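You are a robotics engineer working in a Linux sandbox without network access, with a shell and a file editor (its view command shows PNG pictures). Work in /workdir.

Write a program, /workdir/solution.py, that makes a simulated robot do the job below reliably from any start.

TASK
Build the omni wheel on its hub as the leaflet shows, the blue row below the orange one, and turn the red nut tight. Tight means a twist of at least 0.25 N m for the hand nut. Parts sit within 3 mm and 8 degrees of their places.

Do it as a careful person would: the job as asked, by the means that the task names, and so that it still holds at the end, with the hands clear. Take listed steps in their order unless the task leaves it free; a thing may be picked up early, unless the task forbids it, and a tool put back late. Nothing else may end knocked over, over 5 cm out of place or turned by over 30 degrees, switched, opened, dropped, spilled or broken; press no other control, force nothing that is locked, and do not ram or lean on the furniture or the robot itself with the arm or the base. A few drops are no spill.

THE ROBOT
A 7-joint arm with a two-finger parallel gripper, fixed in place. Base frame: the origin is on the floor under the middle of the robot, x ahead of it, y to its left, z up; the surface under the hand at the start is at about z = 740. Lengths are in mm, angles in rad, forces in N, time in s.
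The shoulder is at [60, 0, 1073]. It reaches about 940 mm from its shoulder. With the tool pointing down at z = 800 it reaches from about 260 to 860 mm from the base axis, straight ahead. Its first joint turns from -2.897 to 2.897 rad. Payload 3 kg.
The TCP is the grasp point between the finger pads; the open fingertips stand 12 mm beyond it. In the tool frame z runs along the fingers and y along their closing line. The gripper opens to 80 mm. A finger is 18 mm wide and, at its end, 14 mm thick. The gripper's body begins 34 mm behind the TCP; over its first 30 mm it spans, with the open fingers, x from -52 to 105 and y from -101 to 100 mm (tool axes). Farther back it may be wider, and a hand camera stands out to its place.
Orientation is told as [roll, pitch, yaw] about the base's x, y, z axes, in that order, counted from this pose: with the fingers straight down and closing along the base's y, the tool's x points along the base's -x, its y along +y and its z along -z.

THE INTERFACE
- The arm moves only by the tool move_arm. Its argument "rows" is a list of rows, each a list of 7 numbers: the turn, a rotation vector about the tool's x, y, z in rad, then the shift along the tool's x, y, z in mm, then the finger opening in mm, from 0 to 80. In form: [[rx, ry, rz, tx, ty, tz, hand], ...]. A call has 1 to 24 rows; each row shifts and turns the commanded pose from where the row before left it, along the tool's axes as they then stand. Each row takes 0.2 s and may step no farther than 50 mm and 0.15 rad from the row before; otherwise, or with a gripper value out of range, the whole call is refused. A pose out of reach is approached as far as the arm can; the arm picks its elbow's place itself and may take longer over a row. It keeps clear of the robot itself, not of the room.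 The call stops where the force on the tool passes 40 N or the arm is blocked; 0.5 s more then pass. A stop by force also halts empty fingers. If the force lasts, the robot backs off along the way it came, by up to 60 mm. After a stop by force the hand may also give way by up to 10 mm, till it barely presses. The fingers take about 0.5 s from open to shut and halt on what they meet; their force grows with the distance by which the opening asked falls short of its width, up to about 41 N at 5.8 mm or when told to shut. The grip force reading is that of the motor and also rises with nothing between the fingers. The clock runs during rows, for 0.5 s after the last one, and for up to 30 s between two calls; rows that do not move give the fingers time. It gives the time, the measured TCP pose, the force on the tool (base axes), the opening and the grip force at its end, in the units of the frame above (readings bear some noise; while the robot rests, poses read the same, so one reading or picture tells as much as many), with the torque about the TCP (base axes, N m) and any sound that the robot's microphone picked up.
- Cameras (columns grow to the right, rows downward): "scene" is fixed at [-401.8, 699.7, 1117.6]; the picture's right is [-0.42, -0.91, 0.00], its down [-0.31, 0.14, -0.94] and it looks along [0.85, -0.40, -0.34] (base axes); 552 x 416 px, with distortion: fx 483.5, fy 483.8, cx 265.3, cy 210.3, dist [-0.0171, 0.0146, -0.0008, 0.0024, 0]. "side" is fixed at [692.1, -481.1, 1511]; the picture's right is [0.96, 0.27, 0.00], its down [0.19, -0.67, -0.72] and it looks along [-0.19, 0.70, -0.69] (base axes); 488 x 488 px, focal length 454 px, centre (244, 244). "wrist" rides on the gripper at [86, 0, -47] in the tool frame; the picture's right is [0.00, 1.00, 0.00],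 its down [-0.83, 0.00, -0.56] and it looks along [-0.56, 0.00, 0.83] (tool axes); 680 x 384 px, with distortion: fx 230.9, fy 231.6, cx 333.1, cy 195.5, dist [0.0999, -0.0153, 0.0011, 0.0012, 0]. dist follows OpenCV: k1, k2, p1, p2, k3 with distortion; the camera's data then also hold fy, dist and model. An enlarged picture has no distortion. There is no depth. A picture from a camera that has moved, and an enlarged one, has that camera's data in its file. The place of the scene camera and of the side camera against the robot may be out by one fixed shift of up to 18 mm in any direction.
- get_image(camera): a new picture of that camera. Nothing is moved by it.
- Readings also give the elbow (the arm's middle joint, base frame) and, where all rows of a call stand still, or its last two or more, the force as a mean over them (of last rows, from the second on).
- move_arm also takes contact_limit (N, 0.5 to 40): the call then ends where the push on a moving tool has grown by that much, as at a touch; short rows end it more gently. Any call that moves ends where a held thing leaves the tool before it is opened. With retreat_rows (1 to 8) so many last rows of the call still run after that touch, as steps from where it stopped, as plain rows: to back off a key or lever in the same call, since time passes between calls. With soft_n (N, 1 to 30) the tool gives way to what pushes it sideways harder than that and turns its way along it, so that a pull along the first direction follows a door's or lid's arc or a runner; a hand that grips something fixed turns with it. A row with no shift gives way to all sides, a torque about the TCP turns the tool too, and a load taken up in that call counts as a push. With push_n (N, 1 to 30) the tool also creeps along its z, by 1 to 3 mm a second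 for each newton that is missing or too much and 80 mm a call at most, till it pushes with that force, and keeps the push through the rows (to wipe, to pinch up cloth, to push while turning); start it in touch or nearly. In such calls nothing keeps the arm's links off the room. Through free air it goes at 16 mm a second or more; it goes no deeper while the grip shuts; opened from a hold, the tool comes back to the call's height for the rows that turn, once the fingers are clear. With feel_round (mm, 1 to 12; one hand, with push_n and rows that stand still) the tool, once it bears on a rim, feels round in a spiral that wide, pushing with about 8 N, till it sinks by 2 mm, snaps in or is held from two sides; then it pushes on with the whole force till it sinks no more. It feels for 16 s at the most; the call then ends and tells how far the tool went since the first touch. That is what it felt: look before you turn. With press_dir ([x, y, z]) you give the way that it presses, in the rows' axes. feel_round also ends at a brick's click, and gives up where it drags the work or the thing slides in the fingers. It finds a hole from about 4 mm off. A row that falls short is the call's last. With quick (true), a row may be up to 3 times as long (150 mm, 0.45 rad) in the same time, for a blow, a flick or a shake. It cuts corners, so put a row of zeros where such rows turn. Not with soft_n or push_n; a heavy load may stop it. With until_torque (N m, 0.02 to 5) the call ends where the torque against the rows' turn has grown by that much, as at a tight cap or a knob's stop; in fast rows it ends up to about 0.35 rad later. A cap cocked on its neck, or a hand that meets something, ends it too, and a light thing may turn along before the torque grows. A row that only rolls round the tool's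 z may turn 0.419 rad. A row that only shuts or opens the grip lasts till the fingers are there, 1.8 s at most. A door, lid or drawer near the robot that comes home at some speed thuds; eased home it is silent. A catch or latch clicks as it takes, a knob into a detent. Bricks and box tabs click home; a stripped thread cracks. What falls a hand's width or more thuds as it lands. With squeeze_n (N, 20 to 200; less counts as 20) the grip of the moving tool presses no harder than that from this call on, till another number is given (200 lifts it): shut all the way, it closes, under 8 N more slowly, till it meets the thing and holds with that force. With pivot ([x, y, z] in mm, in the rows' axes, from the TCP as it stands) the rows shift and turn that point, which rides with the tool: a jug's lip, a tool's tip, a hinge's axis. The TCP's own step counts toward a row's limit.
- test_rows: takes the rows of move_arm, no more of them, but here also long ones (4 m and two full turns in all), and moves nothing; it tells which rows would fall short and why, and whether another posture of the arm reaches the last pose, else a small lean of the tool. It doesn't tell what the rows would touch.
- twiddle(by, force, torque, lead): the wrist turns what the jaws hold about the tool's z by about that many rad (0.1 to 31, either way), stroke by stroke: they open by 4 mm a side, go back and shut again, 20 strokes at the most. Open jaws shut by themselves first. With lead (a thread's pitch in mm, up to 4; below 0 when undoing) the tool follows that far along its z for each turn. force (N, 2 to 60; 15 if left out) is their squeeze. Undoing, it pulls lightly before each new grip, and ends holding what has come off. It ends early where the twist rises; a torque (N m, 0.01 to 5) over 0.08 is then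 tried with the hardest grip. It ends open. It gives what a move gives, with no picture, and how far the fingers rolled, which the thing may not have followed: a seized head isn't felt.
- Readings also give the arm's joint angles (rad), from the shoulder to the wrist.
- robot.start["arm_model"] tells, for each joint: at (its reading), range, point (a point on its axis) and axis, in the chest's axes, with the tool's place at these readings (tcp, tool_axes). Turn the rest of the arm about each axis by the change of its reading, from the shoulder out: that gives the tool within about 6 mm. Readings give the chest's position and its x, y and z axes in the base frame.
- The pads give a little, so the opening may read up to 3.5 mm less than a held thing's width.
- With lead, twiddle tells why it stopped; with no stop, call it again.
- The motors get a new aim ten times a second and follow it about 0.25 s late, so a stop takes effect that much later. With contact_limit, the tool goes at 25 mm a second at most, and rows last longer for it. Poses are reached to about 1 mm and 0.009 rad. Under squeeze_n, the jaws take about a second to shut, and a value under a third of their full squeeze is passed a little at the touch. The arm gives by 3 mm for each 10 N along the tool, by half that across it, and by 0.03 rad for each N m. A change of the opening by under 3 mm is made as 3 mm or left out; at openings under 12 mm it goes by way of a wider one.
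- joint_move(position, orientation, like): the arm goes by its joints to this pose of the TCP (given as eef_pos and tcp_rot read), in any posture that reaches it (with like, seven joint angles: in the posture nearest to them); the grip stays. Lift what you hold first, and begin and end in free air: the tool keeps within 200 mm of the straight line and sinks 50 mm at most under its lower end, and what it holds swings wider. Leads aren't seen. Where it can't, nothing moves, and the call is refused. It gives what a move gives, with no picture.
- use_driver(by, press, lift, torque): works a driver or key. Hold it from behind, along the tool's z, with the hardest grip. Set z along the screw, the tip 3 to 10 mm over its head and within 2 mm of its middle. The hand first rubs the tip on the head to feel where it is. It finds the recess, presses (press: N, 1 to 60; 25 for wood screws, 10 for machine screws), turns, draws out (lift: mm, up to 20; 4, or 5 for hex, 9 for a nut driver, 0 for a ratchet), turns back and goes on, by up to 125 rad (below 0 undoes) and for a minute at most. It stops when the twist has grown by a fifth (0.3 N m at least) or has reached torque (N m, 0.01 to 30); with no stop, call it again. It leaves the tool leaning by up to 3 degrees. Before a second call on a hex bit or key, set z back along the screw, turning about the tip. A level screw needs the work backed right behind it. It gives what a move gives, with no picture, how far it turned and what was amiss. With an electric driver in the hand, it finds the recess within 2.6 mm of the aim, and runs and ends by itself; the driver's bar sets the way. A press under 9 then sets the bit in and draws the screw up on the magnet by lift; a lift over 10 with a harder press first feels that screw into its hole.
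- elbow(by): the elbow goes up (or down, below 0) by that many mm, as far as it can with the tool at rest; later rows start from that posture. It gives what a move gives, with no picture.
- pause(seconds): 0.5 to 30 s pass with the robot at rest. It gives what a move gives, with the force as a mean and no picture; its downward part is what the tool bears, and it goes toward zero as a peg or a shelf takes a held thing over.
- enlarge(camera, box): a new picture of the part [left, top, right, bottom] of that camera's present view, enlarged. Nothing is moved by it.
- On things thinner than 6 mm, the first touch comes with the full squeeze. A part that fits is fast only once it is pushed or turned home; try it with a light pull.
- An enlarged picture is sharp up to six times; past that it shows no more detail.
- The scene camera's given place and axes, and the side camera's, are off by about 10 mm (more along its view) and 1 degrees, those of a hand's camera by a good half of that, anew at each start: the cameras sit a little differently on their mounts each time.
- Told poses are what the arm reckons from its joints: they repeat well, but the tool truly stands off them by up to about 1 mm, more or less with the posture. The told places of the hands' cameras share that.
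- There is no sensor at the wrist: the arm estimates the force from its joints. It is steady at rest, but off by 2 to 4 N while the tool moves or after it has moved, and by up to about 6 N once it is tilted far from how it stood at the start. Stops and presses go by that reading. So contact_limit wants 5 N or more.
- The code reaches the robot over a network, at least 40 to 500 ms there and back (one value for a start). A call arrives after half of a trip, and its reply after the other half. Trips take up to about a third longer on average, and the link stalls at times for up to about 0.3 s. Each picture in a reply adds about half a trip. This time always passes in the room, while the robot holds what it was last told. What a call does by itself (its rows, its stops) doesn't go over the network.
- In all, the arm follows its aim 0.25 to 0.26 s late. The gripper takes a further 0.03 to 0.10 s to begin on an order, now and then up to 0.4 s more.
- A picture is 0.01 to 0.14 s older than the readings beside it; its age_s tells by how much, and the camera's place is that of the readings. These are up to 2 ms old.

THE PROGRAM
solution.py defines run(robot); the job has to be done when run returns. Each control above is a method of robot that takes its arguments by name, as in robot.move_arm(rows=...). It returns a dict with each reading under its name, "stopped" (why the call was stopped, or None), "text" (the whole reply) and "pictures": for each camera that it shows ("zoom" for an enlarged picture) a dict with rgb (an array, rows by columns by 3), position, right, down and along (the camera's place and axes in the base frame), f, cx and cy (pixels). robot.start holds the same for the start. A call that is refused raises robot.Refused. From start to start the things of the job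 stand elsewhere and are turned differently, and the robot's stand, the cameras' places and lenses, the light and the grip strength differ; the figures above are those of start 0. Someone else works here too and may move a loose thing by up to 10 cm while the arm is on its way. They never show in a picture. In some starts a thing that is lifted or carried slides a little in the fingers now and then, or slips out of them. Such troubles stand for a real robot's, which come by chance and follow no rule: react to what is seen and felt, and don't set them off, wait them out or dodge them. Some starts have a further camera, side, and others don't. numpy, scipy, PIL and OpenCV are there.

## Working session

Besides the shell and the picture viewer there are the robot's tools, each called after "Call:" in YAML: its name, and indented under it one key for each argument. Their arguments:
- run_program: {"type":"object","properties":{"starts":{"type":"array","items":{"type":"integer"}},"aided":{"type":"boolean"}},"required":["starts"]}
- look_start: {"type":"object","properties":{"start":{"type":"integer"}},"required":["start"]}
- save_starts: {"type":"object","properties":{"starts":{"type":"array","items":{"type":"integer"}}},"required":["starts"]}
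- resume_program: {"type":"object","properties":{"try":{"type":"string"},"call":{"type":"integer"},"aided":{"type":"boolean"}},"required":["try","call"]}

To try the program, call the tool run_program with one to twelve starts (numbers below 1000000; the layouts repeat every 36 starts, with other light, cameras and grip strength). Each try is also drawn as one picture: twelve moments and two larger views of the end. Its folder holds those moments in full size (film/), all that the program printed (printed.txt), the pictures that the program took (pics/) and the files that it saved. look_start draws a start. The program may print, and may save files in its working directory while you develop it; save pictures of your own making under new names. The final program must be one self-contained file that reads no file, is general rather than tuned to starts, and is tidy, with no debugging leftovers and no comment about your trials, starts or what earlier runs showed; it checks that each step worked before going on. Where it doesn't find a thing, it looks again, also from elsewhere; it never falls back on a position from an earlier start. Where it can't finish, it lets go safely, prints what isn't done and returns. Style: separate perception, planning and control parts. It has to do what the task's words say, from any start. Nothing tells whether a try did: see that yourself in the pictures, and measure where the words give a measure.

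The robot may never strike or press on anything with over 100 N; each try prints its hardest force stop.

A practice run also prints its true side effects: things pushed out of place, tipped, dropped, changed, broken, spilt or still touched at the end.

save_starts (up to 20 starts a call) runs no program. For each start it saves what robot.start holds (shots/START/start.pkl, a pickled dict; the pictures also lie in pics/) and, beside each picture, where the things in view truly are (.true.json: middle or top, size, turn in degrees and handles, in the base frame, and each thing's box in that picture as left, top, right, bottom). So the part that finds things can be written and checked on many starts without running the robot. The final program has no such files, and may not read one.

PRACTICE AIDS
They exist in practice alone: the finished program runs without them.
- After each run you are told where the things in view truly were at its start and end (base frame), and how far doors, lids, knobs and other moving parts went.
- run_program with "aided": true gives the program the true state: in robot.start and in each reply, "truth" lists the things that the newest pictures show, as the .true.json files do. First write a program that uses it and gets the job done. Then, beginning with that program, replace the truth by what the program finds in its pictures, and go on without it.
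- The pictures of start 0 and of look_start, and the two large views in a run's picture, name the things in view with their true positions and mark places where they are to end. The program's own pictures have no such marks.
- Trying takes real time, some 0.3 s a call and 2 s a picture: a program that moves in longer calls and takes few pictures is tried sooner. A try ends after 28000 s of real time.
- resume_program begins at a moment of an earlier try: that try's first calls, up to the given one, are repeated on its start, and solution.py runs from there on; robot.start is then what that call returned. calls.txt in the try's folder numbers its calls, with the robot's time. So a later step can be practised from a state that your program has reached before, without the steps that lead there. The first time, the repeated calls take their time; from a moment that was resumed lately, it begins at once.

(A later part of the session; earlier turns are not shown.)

```bash
cd /workdir && cat dev/src/2_perception.py | sed -n 1,400p
```

```text
# ======================================================================================
# Perception: from the wrist camera's pictures to the poses of things
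# ======================================================================================

def ramp(values, zero, one):
    return np.clip((values - zero) / (one - zero), 0, 1)


def sample(image, pixels):
    pixels = np.clip(pixels, -1e4, 1e4).astype(np.float32)
    flat = pixels.reshape(pixels.shape[0], -1, 2)
    values = cv2.remap(image, flat[..., 0], flat[..., 1], cv2.INTER_LINEAR,
                       borderMode=cv2.BORDER_REPLICATE)
    return values.reshape(pixels.shape[:-1] + image.shape[2:])


def told_frame(picture):
    axes = np.array([picture["right"], picture["down"], picture["along"]], float).T
    return Pose(picture["position"], Rotation.from_matrix(axes).as_matrix())


def project(lens, points):
    """Pixels of points in the camera's frame; points outside its view land outside the picture."""
    x, y = np.moveaxis(points[..., :2] / np.maximum(points[..., 2:], 1e-3), -1, 0)
    k1, k2, p1, p2 = lens.get("dist", np.zeros(4))[:4]
    r2 = np.minimum(x * x + y * y, 4.0)
    gain = 1 + k1 * r2 + k2 * r2 * r2
    x, y = np.clip(x, -20, 20), np.clip(y, -20, 20)
    u = x * gain + 2 * p1 * x * y + p2 * (r2 + 2 * x * x)
    v = y * gain + p1 * (r2 + 2 * y * y) + 2 * p2 * x * y
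    return np.stack([u * lens["f"] + lens["cx"], v * lens.get("fy", lens["f"]) + lens["cy"]], -1)


class Camera:
    """The wrist camera: its lens, its told mount, the error of that, and the table's colour."""

    def __init__(self, picture, tool):
        self.lens = picture
        self.told_mount = tool.inv() @ told_frame(picture)
        self.error = Pose()
        self.table_colour = np.median(picture["rgb"].reshape(-1, 3), 0)

    @property
    def mount(self):
        return self.told_mount @ self.error

    def box_around(self, tool, points):
        """The part of the picture that shows the points, or None if it shows too little of them."""
        height, width = self.lens["rgb"].shape[:2]
        pixels = project(self.lens, (tool @ self.mount).inv().apply(points))
        low = np.maximum(pixels.min(0), 0)
        high = np.minimum(pixels.max(0), [width, height])
        return None if (high - low).min() < 16 else [int(v) for v in (*low, *high)]


class View:
    """One picture with its geometry, and its colours as multiples of the table's colour."""

    def __init__(self, camera, picture, opening):
        self.camera, self.picture, self.opening = camera, picture, opening
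        self.told = told_frame(picture)
        self.tool = self.told @ camera.told_mount.inv()
        self.refresh()

    def refresh(self):
        """Takes over the camera's present calibration."""
        self.frame = self.told @ self.camera.error
        self.eye = self.frame.p
        self.colour = (self.picture["rgb"] / self.camera.table_colour).astype(np.float32)
        self._channels = {}
        self.clear = np.ones(self.colour.shape[:2], np.float32)
        self.clear[[0, 1, -2, -1]] = self.clear[:, [0, 1, -2, -1]] = 0
        for low, high in finger_boxes(self.opening):
            corners = np.array(list(itertools.product(*zip(low - 1.0, high + 1.0))))
            self.blank(self.clear, self.tool.apply(corners))

    def project(self, points):
        return project(self.picture, self.frame.inv().apply(points))

    def rays(self, pixels):
        lens = self.picture
        matrix = np.array([[lens["f"], 0, lens["cx"]], [0, lens.get("fy", lens["f"]), lens["cy"]],
                           [0, 0, 1]], float)
        flat = cv2.undistortPoints(np.array(pixels, float)[:, None], matrix,
                                   np.array(lens.get("dist", np.zeros(5)), float))
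        return unit(at_height(flat[:, 0], 1.0) @ self.frame.R.T)

    def blank(self, mask, corners):
        """Zeroes the mask where the convex body with these corners shows."""
        steps = np.linspace(0, 1, 7)[:, None, None, None]
        points = (corners[:, None] * steps + corners * (1 - steps)).reshape(-1, 3)
        points = self.frame.inv().apply(points)
        points = points[points[:, 2] > 0.15 * np.linalg.norm(points, axis=1)]
        if len(points) > 2:
            hull = cv2.convexHull(project(self.picture, points).round().astype(np.int32))
            cv2.fillConvexPoly(mask, hull, 0)

    def without(self, solids):
        """The same view with these bodies masked out."""
        view = copy.copy(self)
        view.clear = self.clear.copy()
        for solid in solids:
            self.blank(view.clear, solid.corners)
        return view

    def shows(self, points):
        return sample(self.clear, self.project(points)) > 0.99

    def channel(self, shade, blur):
        if (shade, blur) not in self._channels:
            r, g, b = np.moveaxis(self.colour, -1, 0)
            image = {"blue": lambda: (b - r) / 1.5, "orange": lambda: r - (g + b) / 2,
                     "red": lambda: r - 2 * g, "bright": lambda: (r + g + b) / 4,
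                     "dark": lambda: -np.sqrt((r + g + b) / 1.5)}[shade]()
            self._channels[shade, blur] = cv2.GaussianBlur(image, (0, 0), blur)
        return self._channels[shade, blur]


# ---- Exact poses: a shape's outline is laid on the edges in the pictures ----

def trace(shape, pose, view):
    """The outline's points, pixels, normals in the picture and pixel motion per mm along these."""
    local, tangents, outward, side = shape.contour(pose.inv().apply(view.eye))
    points = pose.apply(local)
    pixels = view.project(points)
    jacobian = np.stack([view.project(points + 0.01 * e) - pixels for e in np.eye(3)], -1) / 0.01
    run = np.einsum("nij,nj->ni", jacobian, tangents @ pose.R.T)
    normals = unit(run[:, ::-1] * [1, -1])
    slope = np.einsum("ni,nij->nj", normals, jacobian)
    sign = np.sign((slope * (outward @ pose.R.T)).sum(1, keepdims=True))
    keep = (sample(view.clear, pixels) > 0.99) & (sign[:, 0] != 0)
    return local[keep], pixels[keep], (normals * sign)[keep], (slope * sign)[keep], side[keep]


def edge_strength(view, shade, pixels, normals, width):
    """By how much the channel falls across the pixels, along the normals."""
    width = 2 ** (round(2 * np.log2(max(width, 1.0))) / 2)
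    image = view.channel(shade, width / 1.5)
    return sample(image, pixels - width * normals) - sample(image, pixels + width * normals)


@dataclass
class Matches:
    """Outline points (shape's frame), each with the plane of sight in which its edge was seen."""
    points: np.ndarray
    normals: np.ndarray
    offsets: np.ndarray
    sought: int
    pixel: float

    def misses(self, pose):
        return (pose.apply(self.points) * self.normals).sum(1) - self.offsets


def match_edges(shape, pose, view, reach):
    """Seeks the edge for each outline point, up to reach mm to either side."""
    local, pixels, normals, slope, side = trace(shape, pose, view)
    scale = np.linalg.norm(slope, axis=1)
    pixel = 1 / np.median(scale) if len(scale) else 1.0
    reach = max(reach, 2.5 * pixel)
    keep = (side < 0.8 * pixel) | (side > 1.2 * reach)    # else the side's foot could be mistaken
    if keep.sum() < 8:
        return Matches(np.zeros((0, 3)), np.zeros((0, 3)), np.zeros(0), 0, pixel)
    local, pixels, normals, slope, scale = (a[keep] for a in (local, pixels, normals, slope, scale))
    glossy = shape is ROLLER and pixel < 0.25   # from close by, its rim may outshine what is behind
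    width = min(reach / pixel / 4, 2.8 if glossy else np.inf)
    count = round(3 * reach / pixel / width)
    steps = np.linspace(-1, 1, 2 * count + 1)
    track = pixels[:, None] + steps[:, None] * reach / pixel * normals[:, None]
    strength = edge_strength(view, shape.shade, track, normals[:, None], width)
    strength = np.maximum(strength, -0.7 * strength) if glossy else strength
    best = 1 + np.argmax((strength * (1 - 0.4 * steps ** 2))[:, 1:-1], 1)
    rows = np.arange(len(best))
    before, peak, after = (strength[rows, best + i] for i in (-1, 0, 1))
    fine = np.clip(0.5 * (before - after) / np.minimum(before - 2 * peak + after, -1e-9), -1, 1)
    shift = (steps[best] + fine / count) * reach / pixel / scale
    found = (peak > 0.04) & (peak > 1.25 * strength.min(1)) & (np.abs(fine) < 1)
    found &= sample(view.clear, track[rows, best]) > 0.99
    planes = unit(slope)
    offsets = (pose.apply(local) * planes).sum(1) + shift
    return Matches(local[found], planes[found], offsets[found], len(best), pixel)


def fit_pose(shape, guess, views, spread, reaches=(2.5, 1.2, 0.6), start=None):
    """Fits the shape to the views. spread: how far the pose may be from guess, in guess's axes."""
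    pose, prior = start or guess, np.kron(np.eye(2), guess.R.T) / np.reshape(spread, (6, 1))
    for reach in reaches:
        matches = [match_edges(shape, pose, view, reach) for view in views]
        for _ in range(5):
            normal = prior.T @ prior
            pull = normal @ np.r_[pose.p - guess.p, to_rotvec(pose.R @ guess.R.T)]
            for match in matches:
                miss = match.misses(pose)
                weight = 1 / (1 + (miss / max(reach / 2.5, match.pixel)) ** 2) ** 2
                weight *= 40 / max(match.sought, 40) / max(0.08, 0.4 * match.pixel) ** 2
                rows = np.c_[match.normals, np.cross(match.points @ pose.R.T, match.normals)]
                normal = normal + rows.T @ (rows * weight[:, None])
                pull = pull + rows.T @ (miss * weight)
            step = -np.linalg.solve(normal, pull)
            pose = Pose(pose.p + step[:3], from_rotvec(step[3:]) @ pose.R)
    leeway = min(0.45, 0.6 * reaches[-1] + 0.1)
    quality = min((np.abs(match.misses(pose)) < max(leeway, 0.8 * match.pixel)).sum()
                  / max(match.sought, shape.least_seen) for match in matches)
    return Thing(shape, pose, float(quality), views[-1])


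def search_pose(shape, guess, view, spans, step):
    """The shape where it has the best contrast, on a grid of shifts and turns in guess's axes."""
    local, _, normals, slope, _ = trace(shape, guess, view)
    if len(local) < 8:
        return Thing(shape, guess)
    thin = max(1, len(local) // (30 if shape is ROLLER else 70))
    share = min(1.0, len(local) / shape.least_seen)
    local, normals = local[::thin], normals[::thin]
    sizes = np.r_[[step] * 3, [step / shape.radius] * 3]
    counts = np.ceil(np.array(spans) / sizes).astype(int)
    grid = np.mgrid[tuple(slice(-n, n + 1) for n in counts)].reshape(6, -1).T * sizes
    turns = from_rotvec(grid[:, 3:])
    pixels = view.project(guess.apply(local @ turns.transpose(0, 2, 1) + grid[:, None, :3]))
    width = 0.8 * step * np.median(np.linalg.norm(slope, axis=1))
    strength = np.clip(edge_strength(view, shape.shade, pixels, normals, width), -0.1, 0.45)
    contrast = (strength * sample(view.clear, pixels)).mean(1) * share
    best = np.argmax(contrast)
    return Thing(shape, guess @ Pose(grid[best, :3], turns[best]), float(contrast[best]), view)


def on_table(shift=10.0, lift=0.5, turn=0.3):
    """The spread of a thing that lies flat."""
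    return shift, shift, lift, 0.002, 0.002, turn


ANY_ROLLER_POSE = 10.0, 10.0, 5.0, 0.01, 0.15, 0.3


def upright(roller_pose, up=UP):
    """The same roller, rolled about its axle until its z axis is nearest to up."""
    axle = roller_pose.R[:, 0]
    side = unit(np.cross(up, axle))
    return Pose(roller_pose.p, np.c_[axle, side, np.cross(axle, side)])


def has_slots(thing):
    """Whether a plate is darker where a carrier has its slots than on the top beside them."""
    def brightness(spot):
        points = thing.pose.apply(at_height(np.vstack(
            [turn_outline(np.array([spot, (spot[0], -spot[1])]), k * SECTOR) for k in range(6)]),
            thing.shape.height))
        values = sample(thing.view.channel("bright", 0.7), thing.view.project(points))
        return np.where(thing.view.shows(points), values, np.nan)

    ratios = brightness((SLOT_RADIUS, 23.5)) / brightness((63.0, 30.0))
    ratios = ratios[np.isfinite(ratios)]
    return len(ratios) > 0 and np.median(np.abs(np.log(ratios))) > 0.13


def calibrate(camera, sightings, table):
    """Sets the camera's error so that the sightings agree on one plate on the table. Gives that."""
    sets = []
    for thing in sightings:
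        match = match_edges(thing.shape, thing.pose, thing.view, 0.6)
        good = np.abs(match.misses(thing.pose)) < max(0.45, match.pixel)
        sets.append((thing.view.told, match.points[good], match.normals[good] @ thing.view.frame.R))

    def unpack(x):
        axes = rot("z", x[9]) @ from_rotvec([*x[10:], 0])
        return Pose(x[:3], from_rotvec(x[3:6])), Pose(x[6:9], axes)

    def misses(x):
        error, pose = unpack(x)
        seen = [(((told @ error).inv() @ pose).apply(points) * normals).sum(1)
                * np.sqrt(10 / len(points)) / 0.3 for told, points, normals in sets]
        priors = [x[:3] / 10, x[3:6] / 0.02, x[10:] / 0.002, (x[8:9] - table) / 0.02]
        return np.concatenate(seen + priors)

    first = sightings[0]
    start = np.r_[np.zeros(6), first.pose.p, first.pose.yaw, 0, 0]
    camera.error, pose = unpack(least_squares(misses, start, x_scale="jac").x)
    for thing in sightings:
        thing.view.refresh()
        thing.become(fit_pose(thing.shape, pose, [thing.view], (3, 3, 3, 0.02, 0.02, 0.05)))
    return Thing(first.shape, pose, view=first.view)


def sight_plate(closeups):
    """Exact sightings of one plate by an uncalibrated camera, from pairs of rough plate and view."""
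    colour, spread = closeups[0][0].shape.shade, (15, 15, 15, 0.02, 0.02, 0.2)
    fits = {CARRIER[colour]: [], COVER[colour]: []}
    for (rough, view), shape in itertools.product(closeups, fits):
        turns = np.round((closeups[0][0].pose.yaw - rough.pose.yaw) / SECTOR)
        guess = rough.pose.turned("z", turns * SECTOR)
        start = search_pose(shape, guess, view, (18, 18, 18, 0, 0, 0.08), 3.0).pose
        fits[shape].append(fit_pose(shape, guess, [view], spread, (4, 2.5, 1.2, 0.6), start))
    slotted = np.mean([has_slots(thing) for thing in fits[CARRIER[colour]]]) > 0.5
    return [thing for thing in fits[(CARRIER if slotted else COVER)[colour]] if thing.quality > 0.5]


def table_colour(views, plates):
    """The median colour of the table round the plates."""
    colours = []
    for view, thing in itertools.product(views, plates):
        ring = thing.pose.apply(at_height(regular(40, PLATE_RADIUS + 30), 0.0))
        colours += list(sample(view.picture["rgb"], view.project(ring))[view.shows(ring)])
    return np.median(colours, 0)


# ---- Rough places: outlines are matched to a map of colours, drawn as from above ----

def evidence(view, what):
    """How much each pixel looks like the material, from 0 to 1."""
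    r, g, b = np.moveaxis(cv2.GaussianBlur(view.colour, (0, 0), 0.8) + 0.02, -1, 0)
    cold, warm = (b - r) / (b + r), (r - g) / (r + g)
    if what == "blue":
        return ramp(cold, 0.28, 0.42) * ramp((b - g) / (b + g), 0.16, 0.26)
    if what == "orange":
        return ramp(warm, 0.12, 0.22) * ramp(b / g, 1.05, 0.85)
    if what == "red":
        return ramp(warm, 0.25, 0.38) * ramp(b / g, 0.7, 0.9)
    if what == "black":
        return ramp(np.maximum(np.maximum(r, g), b), 0.52, 0.26)
    neutral = ramp(cold, 0.36, 0.28) * ramp(warm, -0.16, -0.1)
    if what == "charcoal":
        return ramp((r + g + b) / 3, 0.68, 0.5) * ramp(cold, -0.02, 0.04) * neutral
    return ramp(cold, 0.05, 0.11) * neutral * ramp(g, 0.3, 0.45)    # light grey


def match_outline(view, scene, what, rings, z, period, least, cell=2.0, band=8.0):
    """Level poses, best first, at which the outline is filled with the material and rimmed by none."""
    radius = np.linalg.norm(rings[0], axis=1).max()
    span = np.arange(-1.6, 1.6, cell / (view.eye[2] - z)) * (view.eye[2] - z)
    points = np.dstack([*np.meshgrid(span + view.eye[0], span + view.eye[1]),
                        np.full((len(span),) * 2, z)])
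    pixels = view.project(points)
    clear = view.clear.copy()
    if scene.leaflet is not None:
        view.blank(clear, scene.leaflet.corners)
    valid = sample(clear, pixels) * (np.linalg.norm(points - view.eye, axis=2) < 2 * (view.eye[2] - z))
    rows, columns = np.flatnonzero(valid.any(1)), np.flatnonzero(valid.any(0))
    if len(rows) < 5 or len(columns) < 5:
        return []
    crop = np.s_[rows[0]:rows[-1] + 1, columns[0]:columns[-1] + 1]
    points, valid = points[crop], valid[crop].astype(np.float32)
    image = sample(evidence(view, what), pixels[crop])
    filled, empty = image * valid, (1 - image) * valid + 0.5 * (1 - valid)
    half = int((radius + band) / cell) + 3
    angles = np.linspace(0, period, max(1, int(period * radius / cell / 2.5)), endpoint=False)
    scores = []
    for angle in angles:
        inside = np.zeros((2 * half + 1,) * 2, np.uint8)
        cv2.fillPoly(inside, [np.int32((turn_outline(ring, angle) / cell + half) * 16)
                              for ring in rings], 1, shift=4)
        away = cv2.distanceTransform(1 - inside, cv2.DIST_L2, 3) * cell
        rim = ((away > 1.2 * cell) & (away <= band + cell)).astype(np.float32)
        core = cv2.erode(inside, np.ones((3, 3), np.uint8)).astype(np.float32)
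        scores.append(cv2.filter2D(filled, -1, core / core.sum(), borderType=cv2.BORDER_CONSTANT)
                      * cv2.filter2D(empty, -1, rim / rim.sum(), borderType=cv2.BORDER_CONSTANT))
    score, turn = np.max(scores, 0), np.argmax(scores, 0)
    found = []
    while score.max() > least and len(found) < 25:
        spot = np.unravel_index(np.argmax(score), score.shape)
        found.append((float(score[spot]), Pose(points[spot], rot("z", angles[turn[spot]]))))
        score[np.linalg.norm(points - points[spot], axis=2) < 0.85 * radius] = 0
    return found


def distinct(things, distance):
    """The best of each group of things that lie within distance of each other."""
    kept = []
    for thing in sorted(things, key=lambda thing: -thing.quality):
        if all(flat_distance(thing.pose.p, other.pose.p) > distance for other in kept):
            kept.append(thing)
    return kept


def standing(pose, z):
    return Pose([*pose.p[:2], z], pose.R)


def is_on_bench(thing, scene):
    """Whether the table, or the rack or the hub's base on it, shows round the thing."""
    if any(fixture is not None and flat_distance(thing.pose.p, fixture.pose.p) < fixture.shape.radius
           for fixture in (scene.rack, scene.base)):
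        return True
    ring = thing.pose.p + at_height(regular(36, thing.shape.radius + 15), -thing.shape.rest)
    colours = sample(thing.view.colour, thing.view.project(ring)) + 0.02
    table = (np.ptp(np.log(colours), axis=1) < 0.16) & (colours.mean(1) > 0.4)
    return table.mean() > 0.3 and 150 < flat_distance(thing.pose.p, SHOULDER) < 1050


def spot_plates(view, scene, colour):
    """The plates of one colour that lie on the table, roughly, and all taken for covers."""
    shape = COVER[colour]
    return [Thing(shape, standing(pose, scene.table), score, view)
            for score, pose in match_outline(view, scene, colour, shape.rings, scene.table + 9,
                                             SECTOR, 0.45, cell=3.0, band=14.0)]


def identify_plate(rough):
    """The plate exactly, as a carrier or a cover."""
```

```bash
cd /workdir && cat dev/src/2_perception.py | sed -n 401,710p; cat dev/wrap.py
```

```text
    view, colour = rough.view, rough.shape.shade
    fits = [locate_flat(Thing(kind[colour], rough.pose), [view], 7.0) for kind in (CARRIER, COVER)]
    return fits[0] if has_slots(fits[0]) else fits[1]


def locate_flat(thing, views, span=0.0):
    """A plate's or nut's exact pose. It is taken to lie flat unless the views show otherwise."""
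    shape, guess = thing.shape, thing.pose
    spans = span, span, 0, 0, 0, span / shape.radius
    start = search_pose(shape, guess, views[0], spans, 1.5).pose
    found = fit_pose(shape, guess, views, on_table(lift=0.5 * len(views)), start=start)
    if found.quality < 0.6:
        tilted = fit_pose(shape, guess, views, (10, 10, 8, 0.1, 0.1, 0.3), (5, 3, 2, 1, 0.6), start)
        found = tilted if tilted.quality > found.quality + 0.2 else found
    return found


def spot_nuts(view, scene):
    matches = match_outline(view, scene, "red", NUT.rings[:1], scene.table + 12, 0.1, 0.5)
    return [locate_flat(Thing(NUT, standing(pose, scene.floor(pose.p))), [view], 6.0)
            for _, pose in matches]


def seek_roller(view, centres, span, tilts=(0.0,)):
    """The likeliest rough poses of a roller within span of one of the centres, the best first."""
    guesses = [Pose(centre, rot("z", yaw) @ rot("y", tilt))
               for centre in centres for yaw in np.arange(12) * np.pi / 12 for tilt in tilts]
    found = [search_pose(ROLLER, guess, view, (span, span, 0, 0, 0, 0), 2.0) for guess in guesses]
    found.sort(key=lambda thing: -thing.quality)
    return [thing.pose for thing in found[:1 + len(tilts)] if thing.quality > 0.18]


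def first_good(fits, enough=0.85):
    """The first fit of this quality, or else the best."""
    tried = []
    for thing in fits:
        tried.append(thing)
        if thing.quality > enough:
            break
    return best_of(tried)


def behind_rails(view, scene, point):
    """The view without those rails of the rack that stand between the eye and the point."""
    if scene.rack is None or flat_distance(point, scene.rack.pose.p) > 160:
        return view
    near, far = scene.rack.pose.inv().apply([view.eye, point])[:, 1]
    return view.without(rail for rail, y in zip(scene.rack.solids(), RAIL_PLACES)
                        if (near - y) * (far - y) < 0 and abs(far - y) < 45)


def locate_roller(guess, views, scene):
    """A roller's exact pose. It is taken to lie on the floor unless the views show otherwise."""
    views = [behind_rails(view, scene, guess.p) for view in views]
    best = fit_pose(ROLLER, upright(guess), views, ANY_ROLLER_POSE, (4, 2.5, 1.2, 0.6))
    sight, fits = best.pose.p - views[-1].eye, []
    for floor in scene.table + np.array([0.0, RACK_FLOOR, BASE_FLOOR]):
        drop = floor + ROLLER.rest - best.pose.p[2]
        level = Pose.level(*(best.pose.p + sight * drop / sight[2]), best.pose.yaw)
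        if abs(drop) < 16 and np.isclose(scene.floor(level.p), floor):
            fits.append(fit_pose(ROLLER, level, views, (10, 10, 0.1, 0.01, 0.01, 0.3)))
    lying = best_of(fits)
    if lying and (lying.pose.p[2] > best.pose.p[2] or lying.quality > best.quality - 0.12):
        best = replace(lying, quality=max(lying.quality, best.quality))
    return replace(best, pose=upright(best.pose))


def spot_rollers(view, scene, farthest):
    found = []
    for _, pose in match_outline(view, scene, "black", ROLLER.rings, scene.table + 12, np.pi, 0.3,
                                 cell=3.0, band=6.0):
        rough = Thing(ROLLER, standing(pose, scene.floor(pose.p) + ROLLER.rest), view=view)
        if rough.range < farthest + 20 and is_on_bench(rough, scene):
            guesses = seek_roller(behind_rails(view, scene, pose.p), [rough.pose.p], 14.0)
            best = first_good(locate_roller(guess, [view], scene) for guess in guesses)
            in_rack = scene.rack and scene.rack.is_under(pose.p)
            if best and best.quality > (0.6 if in_rack else 0.74):
                found.append(best)
    return distinct(found, 15)


def spot_strays(views, scene, level, free_seats):
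    """Rollers that lie on the wheel, whose top is at this level, or hang from it."""
    seated = [thing for thing in scene.mounted if thing.shape is ROLLER]
    views = [view.without(scene.hub.solids()[:2]) for view in views]
    bare = views[0].without(solids_of(seated))
    found = [fit_in_depth(seat, views) for seat in free_seats]
    for _, pose in match_outline(bare, scene, "black", ROLLER.rings, level, np.pi, 0.25, band=6.0):
        if flat_distance(pose.p, scene.hub.pose.p) < PLATE_RADIUS + 25:
            sight = (pose.p - bare.eye) / (pose.p - bare.eye)[2]
            guesses = seek_roller(bare, [pose.p + rise * sight for rise in (8, -8)], 12.0,
                                  both_ways(0, 0.45, 0.9))
            found += [fit_in_depth(guess, views) for guess in guesses]
    return distinct([thing for thing in found if thing.quality > 0.5 and all(
        np.linalg.norm(thing.pose.p - other.pose.p) > 15 for other in seated)], 15)


def fit_in_depth(guess, views):
    """A roller in any pose: fitted to the first view, and moved along its sight to suit the rest."""
    spread = 10, 10, 10, 0.01, 0.3, 0.3
    pose = fit_pose(ROLLER, guess, views[:1], spread, (4, 2.5, 1.2)).pose
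    sight = unit(pose.p - views[0].eye)
    rough = best_of(search_pose(ROLLER, Pose(pose.p + depth * sight, pose.R), views[-1], [0] * 6, 3.0)
                    for depth in range(-15, 16, 3))
    found = fit_pose(ROLLER, rough.pose, views, spread, (4, 2.5, 1.2, 0.6))
    return replace(found, pose=upright(found.pose))


def locate(thing, views, scene):
    if thing.shape is ROLLER:
        return locate_roller(thing.pose, views, scene)
    return locate_flat(thing, views)


def facing(view, scene, point):
    """The view without those parts of the wheel that may hide, or be taken for, a thing at point."""
    if scene.hub is None:
        return view
    above = [thing for thing in scene.mounted if thing.shape is ROLLER
             or thing.pose.p[2] > point[2]]
    hub = scene.hub.solids()
    return view.without(solids_of(above) + (hub if point[2] < scene.hub.pose.p[2] else hub[:2]))


def update_scene(scene, view, farthest=400.0):
    """Enters the loose things that the view shows, and strikes out those that are gone."""
    low = facing(view, scene, scene.table * UP)
    follow_rack(scene, low)
    seen = spot_rollers(low, scene, farthest) + spot_nuts(low, scene)
    seen += [identify_plate(rough) for colour in COVER for rough in spot_plates(low, scene, colour)
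             if rough.range < farthest]
    seen = [thing for thing in seen if thing.range < farthest and thing.quality > 0.55
            and is_on_bench(thing, scene)]
    for known in list(scene.loose):
        twins = [thing for thing in seen if thing.shape.shade == known.shape.shade
                 and flat_distance(thing.pose.p, known.pose.p) < max(16, 0.6 * known.shape.radius)]
        seen = [thing for thing in seen if thing not in twins]
        distance = np.linalg.norm(known.pose.p - view.eye)
        if twins and (distance < 300 or distance < known.range):
            known.become(twins[0])
        elif not twins and distance < 330:
            open_view = low if known.pose.p[2] < scene.table + 30 else facing(view, scene, known.pose.p)
            if open_view.shows(known.cloud()).mean() > 0.6:
                again = locate(known, [open_view], scene)
                if again.quality < 0.5 or np.linalg.norm(again.pose.p - known.pose.p) > 12:
                    scene.loose.remove(known)
                else:
                    known.become(again)
    scene.loose += seen


def holds_pins(carrier, slot, view):
    """Whether both ends of a seat show grey; an empty slot shows the carrier's own colour."""
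    def tint(points):
        r, _, b = sample(view.colour, view.project(points)).T + 0.02
        return np.log(r / b) + 0.25     # about 0 for grey, which is bluer than the table

    top = carrier.pose.apply(carrier.shape.points - 2.0 * carrier.shape.outward)
    own = np.median(tint(top[view.shows(top)]))
    pin = np.array(list(itertools.product((21.0, 21.7, 22.4), (-0.8, 0.0, 0.8), [1.8])))
    return all(tint(roller_seat(carrier, slot).apply(pin * [end, 1, 1])).mean() / own < 0.5
               for end in (1, -1))


def is_seated(carrier, slot, view):
    """Whether the view from above shows a roller in the seat, with its pins in the slots."""
    seat = roller_seat(carrier, slot)
    found = fit_pose(ROLLER, seat, [view], (10, 10, 0.02, 0.01, 0.001, 0.3))
    off = seat.inv() @ found.pose
    return (found.quality > 0.3 and (np.abs(off.p[:2]) < [2.6, 1.4]).all()
            and abs(off.R[1, 0]) < 3.0 * DEG and holds_pins(carrier, slot, view))


def is_pushed_down(carrier, point, view):
    """Whether the view shows the carrier tipped toward the point, as by a pin that missed its slot."""
    found = fit_pose(carrier.shape, carrier.pose, [view], (1, 1, 5, 0.1, 0.1, 0.04), (4, 2.5, 1.2, 0.6))
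    return found.quality < 0.4 or (found.pose @ carrier.pose.inv()).apply(point)[2] < point[2] - 1.6


def locate_on_hub(shape, place, views, scene):
    """A plate or nut on the hub: in its place, caught higher up, or the one that lies below."""
    views = [view.without(scene.hub.solids()[:2]) for view in views]
    spans = 0, 0, 30, 0, 0, shape.period / 2
    rough = search_pose(shape, place.raised(20), views[-1], spans, 1.5).pose
    starts = [place, search_pose(shape, rough, views[0], (0, 0, 8, 0, 0, 0), 1.0).pose]
    return best_of(fit_pose(shape, start, views, (2, 2, 10, 0.03, 0.03, 0.1)) for start in starts)


def is_home(part, place):
    return part.pose.p[2] < place.p[2] + 1.6 and part.pose.tilt < 1.0 * DEG


def locate_held(held, view):
    """Where the thing in the fingers is now, in the tool's frame.

    It may have slid along the pads, and turned about the line along which they close.
    """
    shape, spread, reaches = held.shape, (4, 4, 4, 0.03, 0.03, 0.03), (2.5, 1.5, 0.8, 0.5)
    if shape is ROLLER:
        shape, spread, reaches = HELD_ROLLER, (4, 0.5, 4, 0.01, 0.1, 0.01), (1.5, 0.8, 0.4, 0.15)
    best = fit_pose(shape, view.tool @ held.pose, [view], spread, reaches)
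    if held.shape is ROLLER:    # one view tells little of depth, and its axle is the less likely way
        steady = fit_pose(shape, view.tool @ held.pose, [view], (0.04, *spread[1:]), reaches)
        best = steady if steady.quality > best.quality - 0.12 else best
    for turn in both_ways(0, 4, 8, 12, 16, 20, 25, 30, 36):
        if best.quality > 0.92:
            break
        guess = view.tool @ Pose(held.pose.p, rot("y", turn * DEG) @ held.pose.R)
        across = np.abs(held.pose.R[1]) > 0.9
        start = search_pose(shape, guess, view, [*np.where(across, 0, 9), 0, 0, 0], 1.0).pose
        found = fit_pose(shape, start, [view], spread, reaches)
        best = found if found.quality > best.quality + 0.05 else best
    return Thing(held.shape, view.tool.inv() @ best.pose, best.quality, view)


# ---- The fixtures: the hub in its base, the rack and the leaflet ----

def spot_base(views, scene):
    rings = HUB_BASE.rings + [regular(12, 26.0)]
    found = [Thing(HUB_BASE, standing(pose, scene.table), score, view) for view in views
             for score, pose in match_outline(view, scene, "charcoal", rings, scene.table + 6, np.pi,
                                              0.55, cell=3.0, band=15.0)]
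    return best_of(found)


def locate_hub(base, view):
    """The hub, by the hexagon of its flange."""
    guess = base.pose.raised(FLANGE_HEIGHT)
    start = search_pose(HUB, guess, view, (5, 5, 0, 0, 0, SECTOR / 2), 1.0).pose
    view = view.without(Thing(HUB, start).solids()[:2])
    return fit_pose(HUB, guess, [view], on_table(lift=0.05, turn=1.0), (1.5, 0.8, 0.6), start)


def spot_rack(views, scene):
    found = [(score, view, standing(pose, scene.table)) for view in views
             for score, pose in match_outline(view, scene, "grey", [rectangle(97, 97)], scene.table + 8,
                                              np.pi / 2, 0.45, cell=4.0, band=25.0)]
    if not found:
        return None
    _, view, pose = max(found, key=lambda entry: entry[0])
    return best_of(locate_rack(pose.turned("z", turn), view, 10.0) for turn in (0, np.pi / 2))


def locate_rack(guess, view, span):
    start = search_pose(RACK, guess, view, (0, span, 0, 0, 0, span / 100), 1.5).pose
    return fit_pose(RACK, guess, [view], on_table(4.0, 0.05, 0.1), (1.5, 1.0), start)


def follow_rack(scene, view):
    """Measures the rack anew, for it is loose, if the view shows it well."""
    rack = scene.rack
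    if rack and np.linalg.norm(rack.pose.p - view.eye) < 320 and view.shows(rack.cloud()).mean() > 0.7:
        found = locate_rack(standing(rack.pose, scene.table), view, 6.0)
        if found.quality < 0.55:
            found = spot_rack([view], scene)
        if found and found.quality > 0.55:
            rack.become(found)


def print_points(views, table, leeway):
    """Points above the table, found as marks that look the same in two of the views."""
    sift, features, points = cv2.SIFT_create(contrastThreshold=0.02), [], []
    for view in views:
        grey = cv2.resize(cv2.cvtColor(view.picture["rgb"], cv2.COLOR_RGB2GRAY), None, fx=2, fy=2,
                          interpolation=cv2.INTER_CUBIC)
        marks, codes = sift.detectAndCompute(grey, cv2.resize(np.uint8(view.clear), None, fx=2, fy=2))
        if len(marks) > 1:
            features.append((view.eye, view.rays([np.array(m.pt) / 2 - 0.25 for m in marks]), codes))
    for (eye_a, rays_a, codes_a), (eye_b, rays_b, codes_b) in itertools.combinations(features, 2):
        for best, second in cv2.BFMatcher().knnMatch(codes_a, codes_b, k=2):
            a, b = rays_a[best.queryIdx], rays_b[best.trainIdx]
            if best.distance < 0.8 * second.distance and a @ b < 0.985:
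                s, t = np.linalg.lstsq(np.c_[a, -b], eye_b - eye_a, rcond=None)[0]
                if min(s, t) > 150 and np.linalg.norm(eye_a + s * a - eye_b - t * b) < leeway:
                    points.append((eye_a + s * a + eye_b + t * b) / 2)
    return np.array([p for p in points if table + 25 < p[2] < table + 300]).reshape(-1, 3)


def find_leaflet(views, table, leeway):
    """The leaning leaflet with the room behind it; leeway is how far the views may disagree."""
    points = print_points(views, table, leeway)
    if len(points) < 12:
        return None
    triples = points[np.random.default_rng(0).integers(len(points), size=(1500, 3))]
    normals = unit(np.cross(triples[:, 1] - triples[:, 0], triples[:, 2] - triples[:, 0]))
    near = np.abs(normals @ points.T - (normals * triples[:, 0]).sum(1)[:, None]) < leeway
    near &= np.abs(np.abs(normals[:, 2:]) - 0.5) < 0.25
    board = points[near[np.argmax(near.sum(1))]]
    if len(board) < 12:
        return None
    middle = board.mean(0)
    normal = np.linalg.svd(board - middle, full_matrices=False)[2][2]
    across = unit(np.cross(UP, normal))
    slope = np.cross(normal, across)
    slope /= slope[2]
    foot = middle - slope * (middle[2] - table)
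    marks = np.arange(-LEAFLET_WIDTH, LEAFLET_WIDTH, 4.0)
    band = foot + marks[:, None, None] * across + np.arange(15, 120, 10)[:, None] * slope
    white = np.zeros(len(marks))
    for view in views:
        r, _, b = np.moveaxis(sample(view.colour, view.project(band)) + 0.02, -1, 0)
        white += ((2 * ramp((b - r) / (b + r), 0.04, 0.1) - 1) * view.shows(band)).mean(1)
    count = int(LEAFLET_WIDTH / 4)
    left = marks[np.argmax(np.convolve(white, np.ones(count), "valid"))]
    profile = [foot, foot + slope * LEAFLET_HEIGHT, foot + slope * LEAFLET_HEIGHT * [1.1, 1.1, 0]]
    return Solid(np.array([corner + end * across for corner in profile
                           for end in (left - 2 * leeway, left + LEAFLET_WIDTH + 2 * leeway)]))


# ---- development wrapper ----
import pickle as _pk, traceback as _tb, time as _tm
np.set_printoptions(linewidth=200, suppress=True, precision=1)
_LOG, _REC, _ST = [], [], dict(n=0, t=0.0)
_print = print
def print(*a):
    _LOG.append(f"[{_ST['n']} {_ST['t']:.0f}s] " + " ".join(map(str, a)))
def _f(t):
    if t is None: return "None"
    return f"{_name(t.shape)} {t.pose.p} yaw {t.pose.yaw/DEG:.1f} tilt {t.pose.tilt/DEG:.1f} q {t.quality:.2f}"
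def _name(s):
    for n, x in (("roller", ROLLER), ("heldroller", HELD_ROLLER), ("nut", NUT), ("hub", HUB), ("base", HUB_BASE), ("rack", RACK)):
        if s is x: return n
    return s.shade + ("Carrier" if s.height > 10 else "Cover")
class _Spy:
    def __init__(s, robot):
        s._r, s.start, s.Refused = robot, robot.start, robot.Refused
        for p in s.start["pictures"].values(): p["n"] = 0
    def __getattr__(s, name):
        def call(**k):
            try: r = getattr(s._r, name)(**k)
            except s.Refused as e:
                _REC.append((name, k, str(e))); print("REFUSED", name, e); raise
            _ST["n"] += 1; _ST["t"] = r.get("t", _ST["t"])
            for p in r.get("pictures", {}).values(): p["n"] = _ST["n"]
            _REC.append((name, k, {a: ({c: {x: y for x, y in p.items() if x != "rgb"} for c, p in b.items()} if a == "pictures" else b) for a, b in r.items()}))
            if r.get("stopped"): print("  stop:", r["stopped"][:90], r["eef_pos"], r["ft_force"], r["finger_gap"])
            if name == "test_rows" and "short" in r["text"]: print("  test:", r["text"][:130])
            if "sound" in r: print("  sound:", r["sound"])
            return r
        return call
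def _spy(owner, name, fmt):
    old = owner[name] if isinstance(owner, dict) else getattr(owner, name)
    def new(*a, **k):
        r = old(*a, **k)
        m = fmt(r, *a, **k)
        if m: print(m)
        return r
    if isinstance(owner, dict): owner[name] = new
    else: setattr(owner, name, new)
_G = globals()
_spy(_G, "calibrate", lambda r, c, u, t=None: f"calib {len(u)} {_f(r)} err {c.error.p} {1000*to_rotvec(c.error.R)} res {max(np.abs(x.pose.p-r.pose.p).max() for x in u):.1f} colour {c.table_colour}")
_spy(_G, "find_leaflet", lambda r, *a: f"leaflet {r and r.corners[:3].ravel()}")
_spy(_G, "locate_hub", lambda r, b, v: f"{_f(r)} | {_f(b)}")
_spy(_G, "spot_rack", lambda r, *a: _f(r))
_spy(_G, "locate_held", lambda r, h, v: f"  held {r.pose.p} moved {r.pose.p-h.pose.p} turn {to_rotvec(r.pose.R@h.pose.R.T)/DEG} q {r.quality:.2f}")
_spy(Bench, "measure", lambda r, s, t, v: f" measured {r} {_f(t)} fit {_ST['fit'].quality:.2f}" if not r else f" measured {_f(t)}")
_spy(Bench, "pick", lambda r, s, t: " gone" if not r else f" picked final={s.grasp.final} gap {s.arm.gap} open {s.grasp.opening:.0f} tilt {s.arm.pose.tilt/DEG:.0f} hand {s.grasp.hand.p} yaw {s.grasp.hand.yaw/DEG:.0f}")
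_spy(Bench, "release", lambda r, s, sp: f" released {_f(r)}")
_spy(Assembly, "clear_hub", lambda r, s: "stock " + "; ".join(f"{_name(t.shape)} {t.pose.p.round()} {t.quality:.2f}" for t in s.scene.loose))
_spy(_G, "locate_on_hub", lambda r, sh, pl, v, sc: f"ONHUB {_f(r)} dz {r.pose.p[2]-pl.p[2]:.1f} dyaw {wrap(r.pose.yaw-pl.yaw,SECTOR)/DEG:.1f}")
_spy(_G, "spot_strays", lambda r, *a: "strays " + "; ".join(map(_f, r)))
_spy(_G, "is_pushed_down", lambda r, c, p, v: f"  {'MISS' if r else 'in'} dz {((_ST['fit'].pose@c.pose.inv()).apply(p)-p)[2]:.1f} q {_ST['fit'].quality:.2f} kin {(Pose(p, min((roller_seat(c,k) for k in range(6)), key=lambda s: np.linalg.norm(s.p-p)).R).inv()@_ST['b'].carried().pose).p}")
_spy(Bench, "__init__", lambda r, s, a: _ST.update(b=s))
_spy(Bench, "unwind", lambda r, s: f"UNWIND {s.arm.reading['joint angles']}")
_spy(Arm, "twist", lambda r, s, *k: f"TWIST {r} {s.reading['moment']} {s.reading['tcp_rot']} {s.gap} {s.reading['grip_force']}")
_spy(Arm, "spin", lambda r, s, *k: f"TWIDDLE {s.reading['fingers rolled']} {r} {s.pose.p} {s.reading['moment']} {s.reading['joint angles']}")
_spy(Arm, "feel_round", lambda r, s, *k: f"FEELROUND {s.pose.p} {s.reading['text'].split('chest axes')[1][60:]!r}")
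_spy(Arm, "feel", lambda r, s, *k: f"  feel short {r:.1f} {s.pose.p} {s.reading['ft_force']}")
_spy(_G, "fit_pose", lambda r, *a, **k: _ST.update(fit=r))
_spy(Assembly, "remeasure", lambda r, s, *a: f"  carrier {s.plates[-1].pose.p} {s.plates[-1].pose.yaw/DEG:.2f} q {_ST['fit'].quality:.2f}")
_spy(_G, "is_seated", lambda r, c, k, v: f"SEAT {k} {r} off {(roller_seat(c,k).inv()@_ST['fit'].pose).p} axle {(roller_seat(c,k).inv()@_ST['fit'].pose).R[1,0]/DEG:.1f} q {_ST['fit'].quality:.2f}")
_spy(_G, "holds_pins", lambda r, c, k, v: None if r else f"NOPINS {k}")
_spy(Arm, "press", lambda r, s, f: f"press {r} {s.pose.p} {s.reading['ft_force']}")
_SHAPES = {_name(s): s for s in (ROLLER, NUT, HUB, HUB_BASE, RACK, *CARRIER.values(), *COVER.values())}
_CHECK = {}
def _pack(t): return t and (_name(t.shape), t.pose.p, t.pose.R, t.quality)
def _unpack(t): return t and Thing(_SHAPES[t[0]], Pose(t[1], t[2]), t[3])
def _snap(a, step):
    s, c = a.scene, a.arm.camera
    _CHECK[_ST["n"]] = dict(step=step, error=(c.error.p, c.error.R), colour=c.table_colour, table=s.table, leaflet=s.leaflet and s.leaflet.corners,
        fix=[_pack(t) for t in (s.rack, s.base, s.hub)], loose=[_pack(t) for t in s.loose], mounted=[_pack(t) for t in s.mounted], landmarks=list(s.landmarks),
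        plates=[s.mounted.index(t) for t in a.plates], row={k: s.mounted.index(t) for k, t in a.row.items()})
_steps = Assembly.steps
def _wrapped_steps(a):
    steps, first = _steps(a), 0
    if "RESUME" in _G:
        d, s, c = RESUME, a.scene, a.arm.camera
        c.error, c.table_colour, s.table, s.leaflet = Pose(*d["error"]), d["colour"], d["table"], d["leaflet"] is not None and Solid(d["leaflet"]) or None
        s.rack, s.base, s.hub = map(_unpack, d["fix"]); s.loose, s.mounted, s.landmarks = list(map(_unpack, d["loose"])), list(map(_unpack, d["mounted"])), d["landmarks"]
        a.plates, a.row, first = [s.mounted[i] for i in d["plates"]], {k: s.mounted[i] for k, i in d["row"].items()}, d["step"]
        a.arm.opening = a.arm.gap
        print(f"calib 0 resumed [0 0 {s.table}] err {c.error.p} {1000*to_rotvec(c.error.R)} colour {c.table_colour}")
    def wrapped(i, name, step):
        def go():
            if i: _snap(a, i)
            print("STEP", i, name, f"cpu {_tm.process_time():.0f}"); step()
        return name, go
    return [wrapped(i, *s) for i, s in enumerate(steps)][first:]
Assembly.steps = _wrapped_steps
_run = run
def run(robot):
    t0 = _tm.process_time()
    if "RESUME" in _G and "REPLAY" not in _G: robot.start["pictures"] = robot.get_image(camera="wrist")["pictures"]
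    try: _run(_Spy(robot))
    except Exception: print(_tb.format_exc())
    print(f"cpu {_tm.process_time()-t0:.0f}")
    if "REPLAY" not in _G:
        open("log.txt", "w").write("\n".join(_LOG) + "\n")
        _pk.dump(({a: b for a, b in robot.start.items()}, _REC), open("rec.pkl", "wb"))
        _pk.dump(_CHECK, open("check.pkl", "wb"))
        _print("\n".join(l[-300:] for l in _LOG if "Trying" in l or "Stopped" in l or "Trace" in l or "built" in l)[-500:])
```

```bash
cd /workdir && cat dev/resume.py dev/ed.py dev/build.sh; ls dev; ls runs | tail -15; cat dev/t35.py
```

```text
# resume.py RUNDIR STEP : builds solution.py to go on from that step; prints the call number
import sys,pickle,base64,glob,os
c=pickle.load(open(sys.argv[1]+'/check.pkl','rb'));n=[k for k,d in c.items() if d['step']==int(sys.argv[2])][0]
src=''.join(open(f).read() for f in sorted(glob.glob('/workdir/dev/src/*.py')))+open('/workdir/dev/wrap.py').read()
src+=f"\nimport base64\nRESUME=_pk.loads(base64.b64decode({base64.b64encode(pickle.dumps(c[n]))!r}))\n"
if len(sys.argv)>3: src+=open(sys.argv[3]).read()
open('/workdir/solution.py','w').write(src);print('call',n)
def sub(p,pairs):
    p='/workdir/dev/'+p
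    s=open(p).read()
    for a,b in pairs:
        if isinstance(a,tuple):
            i=s.index(a[0]);j=s.index(a[1],i) if a[1] else len(s);s=s[:i]+b+s[j:]
        else:
            assert a in s,a
            s=s.replace(a,b)
    open(p,'w').write(s)
M,P,L,C,J='src/1_model.py','src/2_perception.py','src/3_planning.py','src/4_control.py','src/5_job.py'
#!/bin/sh
cd /workdir
if [ "$1" = final ]; then cat dev/src/*.py > solution.py; else cat dev/src/*.py dev/wrap.py > solution.py; fi
python -m pyflakes solution.py 2>/dev/null; python -c "import ast;ast.parse(open('solution.py').read())"
an.py
build.sh
cases.py
e1.py
e2.py
e3.py
e30.py
e31.py
e32.py
e33.py
e34.py
e4.py
e5.py
e6.py
e7.py
ed.py
err012.pkl
fit1.py
fit2.py
fit3.py
lg.sh
m.png
m2.png
mm.py
mont.py
ortho.py
rect.py
resume.py
rp.py
show.py
src
t1.py
t10.py
t11.py
t12.py
t13.py
t14.py
t15.py
t16.py
t17.py
t18.py
t19.py
t2.py
t20.py
t21.py
t22.py
t23.py
t24.py
t25.py
t26.py
t27.py
t28.py
t29.py
t3.py
t30.py
t31.py
t32.py
t33.py
t34.py
t35.py
t4.py
t5.py
t6.py
t7.py
t8.py
t9.py
vis0.py
wrap.py
x004.npy
x1.py
x2.py
xlib.py
019_start27
019_start5
019_start6
020_start1
020_start10
020_start12
020_start13
020_start14
020_start15
020_start25
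020_start28
020_start3
020_start30
020_start8
020_start9
from cases import *
ims=[]
for run,ns in (('runs/020_start10',(448,)),('runs/019_start0',(88,)),('runs/020_start25',(98,)),('runs/020_start28',(50,)),('runs/019_start25',(75,))):
    for n,o,z,sc,true,tilt in picks(run):
        if n not in ns: continue
        follow_rack(sc,o);v=facing(o,sc,sc.table*UP)
        ms=[(s,p) for s,p in match_outline(v,sc,'black',ROLLER.rings,sc.table+12,np.pi,.1,cell=3.,band=6.) if flat_distance(p.p,true.p)<25]
        print(run,n,[(round(s,2),true.inv().apply(p.p)) for s,p in ms])
        for s,p in ms:
            r=standing(p,sc.floor(p.p)+10.9)
            for g in seek_roller(behind_rails(v,sc,p.p),[r.p],14.):
                t=locate_roller(g,[v],sc);print('    ',true.inv().apply(g.p),true.inv().apply(t.pose.p),wrap(t.pose.yaw-true.yaw,np.pi)/DEG,t.quality)
        t=locate_roller(true,[v],sc);print('  from truth',true.inv().apply(t.pose.p),t.quality)
        u=v.project(true.p);s=4;A=np.array([[s,0,200-s*u[0]],[0,s,200-s*u[1]]])
        im=v.picture['rgb'][...,::-1].copy();im[v.clear<1]=im[v.clear<1]//4*3+np.uint8([0,0,40])
        ims+=[cv2.warpAffine(cv2.convertScaleAbs(im,alpha=1.5),A,(400,400)),cv2.warpAffine(cv2.cvtColor(np.uint8(255*evidence(v,'black')),cv2.COLOR_GRAY2BGR),A,(400,400))]
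tile(ims,4,'dev/m.png',.8)
```

```bash
cd /workdir && cat dev/an.py dev/cases.py dev/t31.py; grep -h "STEP\|stock" runs/020_start13/log.txt | cut -c1-700
```

```text
"""analysis helper: from an import *; V,log,pics,tb=views(run)"""
import sys,re; sys.path.insert(0,'/workdir/dev')
from rp import *; from show import tile
G=program(); globals().update({k:v for k,v in G.items() if not k.startswith('__') and k not in('print','run')})
np.set_printoptions(precision=2,suppress=True,linewidth=200)
def toolof(r): return Pose(r['eef_pos'],Rotation.from_euler('xyz',r['tcp_rot']).as_matrix()@FINGERS_DOWN)
def views(run):
    start,rec,pics=load(run);log=open(run+'/log.txt').read()
    cam=Camera(start['pictures']['wrist'],toolof(start))
    c=pickle.load(open(run+'/check.pkl','rb'));d=list(c.values())[-1]
    cam.error=Pose(*d['error']);cam.table_colour=d['colour']
    gaps={};n=0;g=80
    for name,k,r in rec:
        if isinstance(r,dict): n+=1;g=r.get('finger_gap',g);gaps[n]=g
    return (lambda n:View(cam,rgb(pics[n]),gaps[n])),log,pics,d['table']
"""collects the recorded roller picks: (run, call, overview, zoom, scene, true pose)"""
from an import *
import json
def truths(s):
    seen={}
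    for f in glob.glob(f'/workdir/shots/{s%36}/pics/*.true.json'):
        for t in json.load(open(f))['things']:
            if 'roller' in t['name']: seen[tuple(t['centre'])]=t
    return list(seen.values())
def picks(run):
    s=int(run.split('start')[1]);V,log,pics,tb=views(run);T=truths(s)
    C=pickle.load(open(run+'/check.pkl','rb'))
    for m in re.finditer(r'\[(\d+) \d+s\]  measured (?:False )?roller \[([-\d. ]+)\] yaw ([-\d.]+)',log):
        n=int(m[1]);p=np.array(m[2].split(),float)
        t=min(T,key=lambda t:np.linalg.norm(p-t['centre']))
        if np.linalg.norm(p-t['centre'])>9 or abs(wrap((float(m[3])-t['yaw'])*DEG,np.pi))>.3: continue
        d=C[max([k for k in C if k<n] or [min(C)])]
        sc=Scene(table=tb); sc.rack,sc.base,sc.hub=map(G['_unpack'],d['fix']);sc.mounted=list(map(G['_unpack'],d['mounted']))
        if 'dist' in pics[n]: n=max(k for k in pics if k<n and 'dist' not in pics[k])
        o=max(k for k in pics if k<n and 'dist' in pics[k])
        yield n,V(o),V(n),sc,Pose.level(*t['centre'],t['yaw']*DEG).raised(tb-740),t['tilt']
from cases import *
from multiprocessing import Pool
def one(run):
    out=[]
    for n,o,z,sc,true,tilt in picks(run):
        rack=sc.rack and sc.rack.is_under(true.p)
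        if rack: follow_rack(sc,o)
        c=[t for t in spot_rollers(facing(o,sc,true.p),sc,400) if flat_distance(t.pose.p,true.p)<12]
        if not c: out.append((run,n,rack,None,None));continue
        vs=[facing(v,sc,true.p) for v in (o,z)]
        f=first_good((locate(c[0],some,sc) for some in (vs,vs[-1:])),.45)
        e=lambda t:np.r_[true.inv().apply(t.pose.p),wrap(t.pose.yaw-true.yaw,np.pi)/DEG,t.pose.tilt/DEG-tilt,t.quality]
        out.append((run,n,rack,e(c[0]),e(f)))
    return out
if __name__=='__main__':
    R=sum(Pool(os.cpu_count()).map(one,sorted(glob.glob('runs/019_*')+glob.glob('runs/020_*'))),[])
    for run,n,rack,a,b in R:
        if rack or a is None or b[5]<.55 or np.abs(b[:3]).max()>2.5 or np.abs(b[3:5]).max()>4: print(run[5:],n,'RACK' if rack else '    ',a,b)
    for name,i in (('overview',3),('joint',4)):
        E=np.array([r[i] for r in R if r[3] is not None and not r[2]]);print(name,len(E),'rms',np.sqrt((E[:,:5]**2).mean(0)),'q',np.percentile(E[:,5],[0,5,50]))
[0 0s] STEP 0 finding the parts cpu 0
[45 79s] STEP 1 making room round the hub cpu 28
[83 127s] stock roller [428. 256. 751.] 0.97; roller [572. 374. 751.] 0.93; orangeCarrier [352. 571. 741.] 0.94; roller [795.  45. 751.] 0.90; roller [564. 154. 755.] 0.53; roller [543.  14. 751.] 0.98; roller [489.  56. 751.] 0.98; roller [456. 130. 751.] 1.00; nut [639. -49. 739.] 0.66; roller [386. 180. 751.] 0.96; roller [788. 172. 751.] 0.96; roller [277. 317. 751.] 1.00; blueCover [ 67. 663. 740.] 0.94; blueCarrier [178. 431. 740.] 0.95; orangeCover [251. 752. 740.] 0.85; roller [195. 589. 751.] 0.94; roller [695.  49. 751.] 0.97
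[83 127s] STEP 2 the blue carrier cpu 35
[112 164s] STEP 3 the blue row's rollers cpu 39
[264 315s] STEP 4 the blue cover cpu 54
[294 356s] STEP 5 the orange carrier cpu 56
[322 389s] STEP 6 the orange row's rollers cpu 60
```

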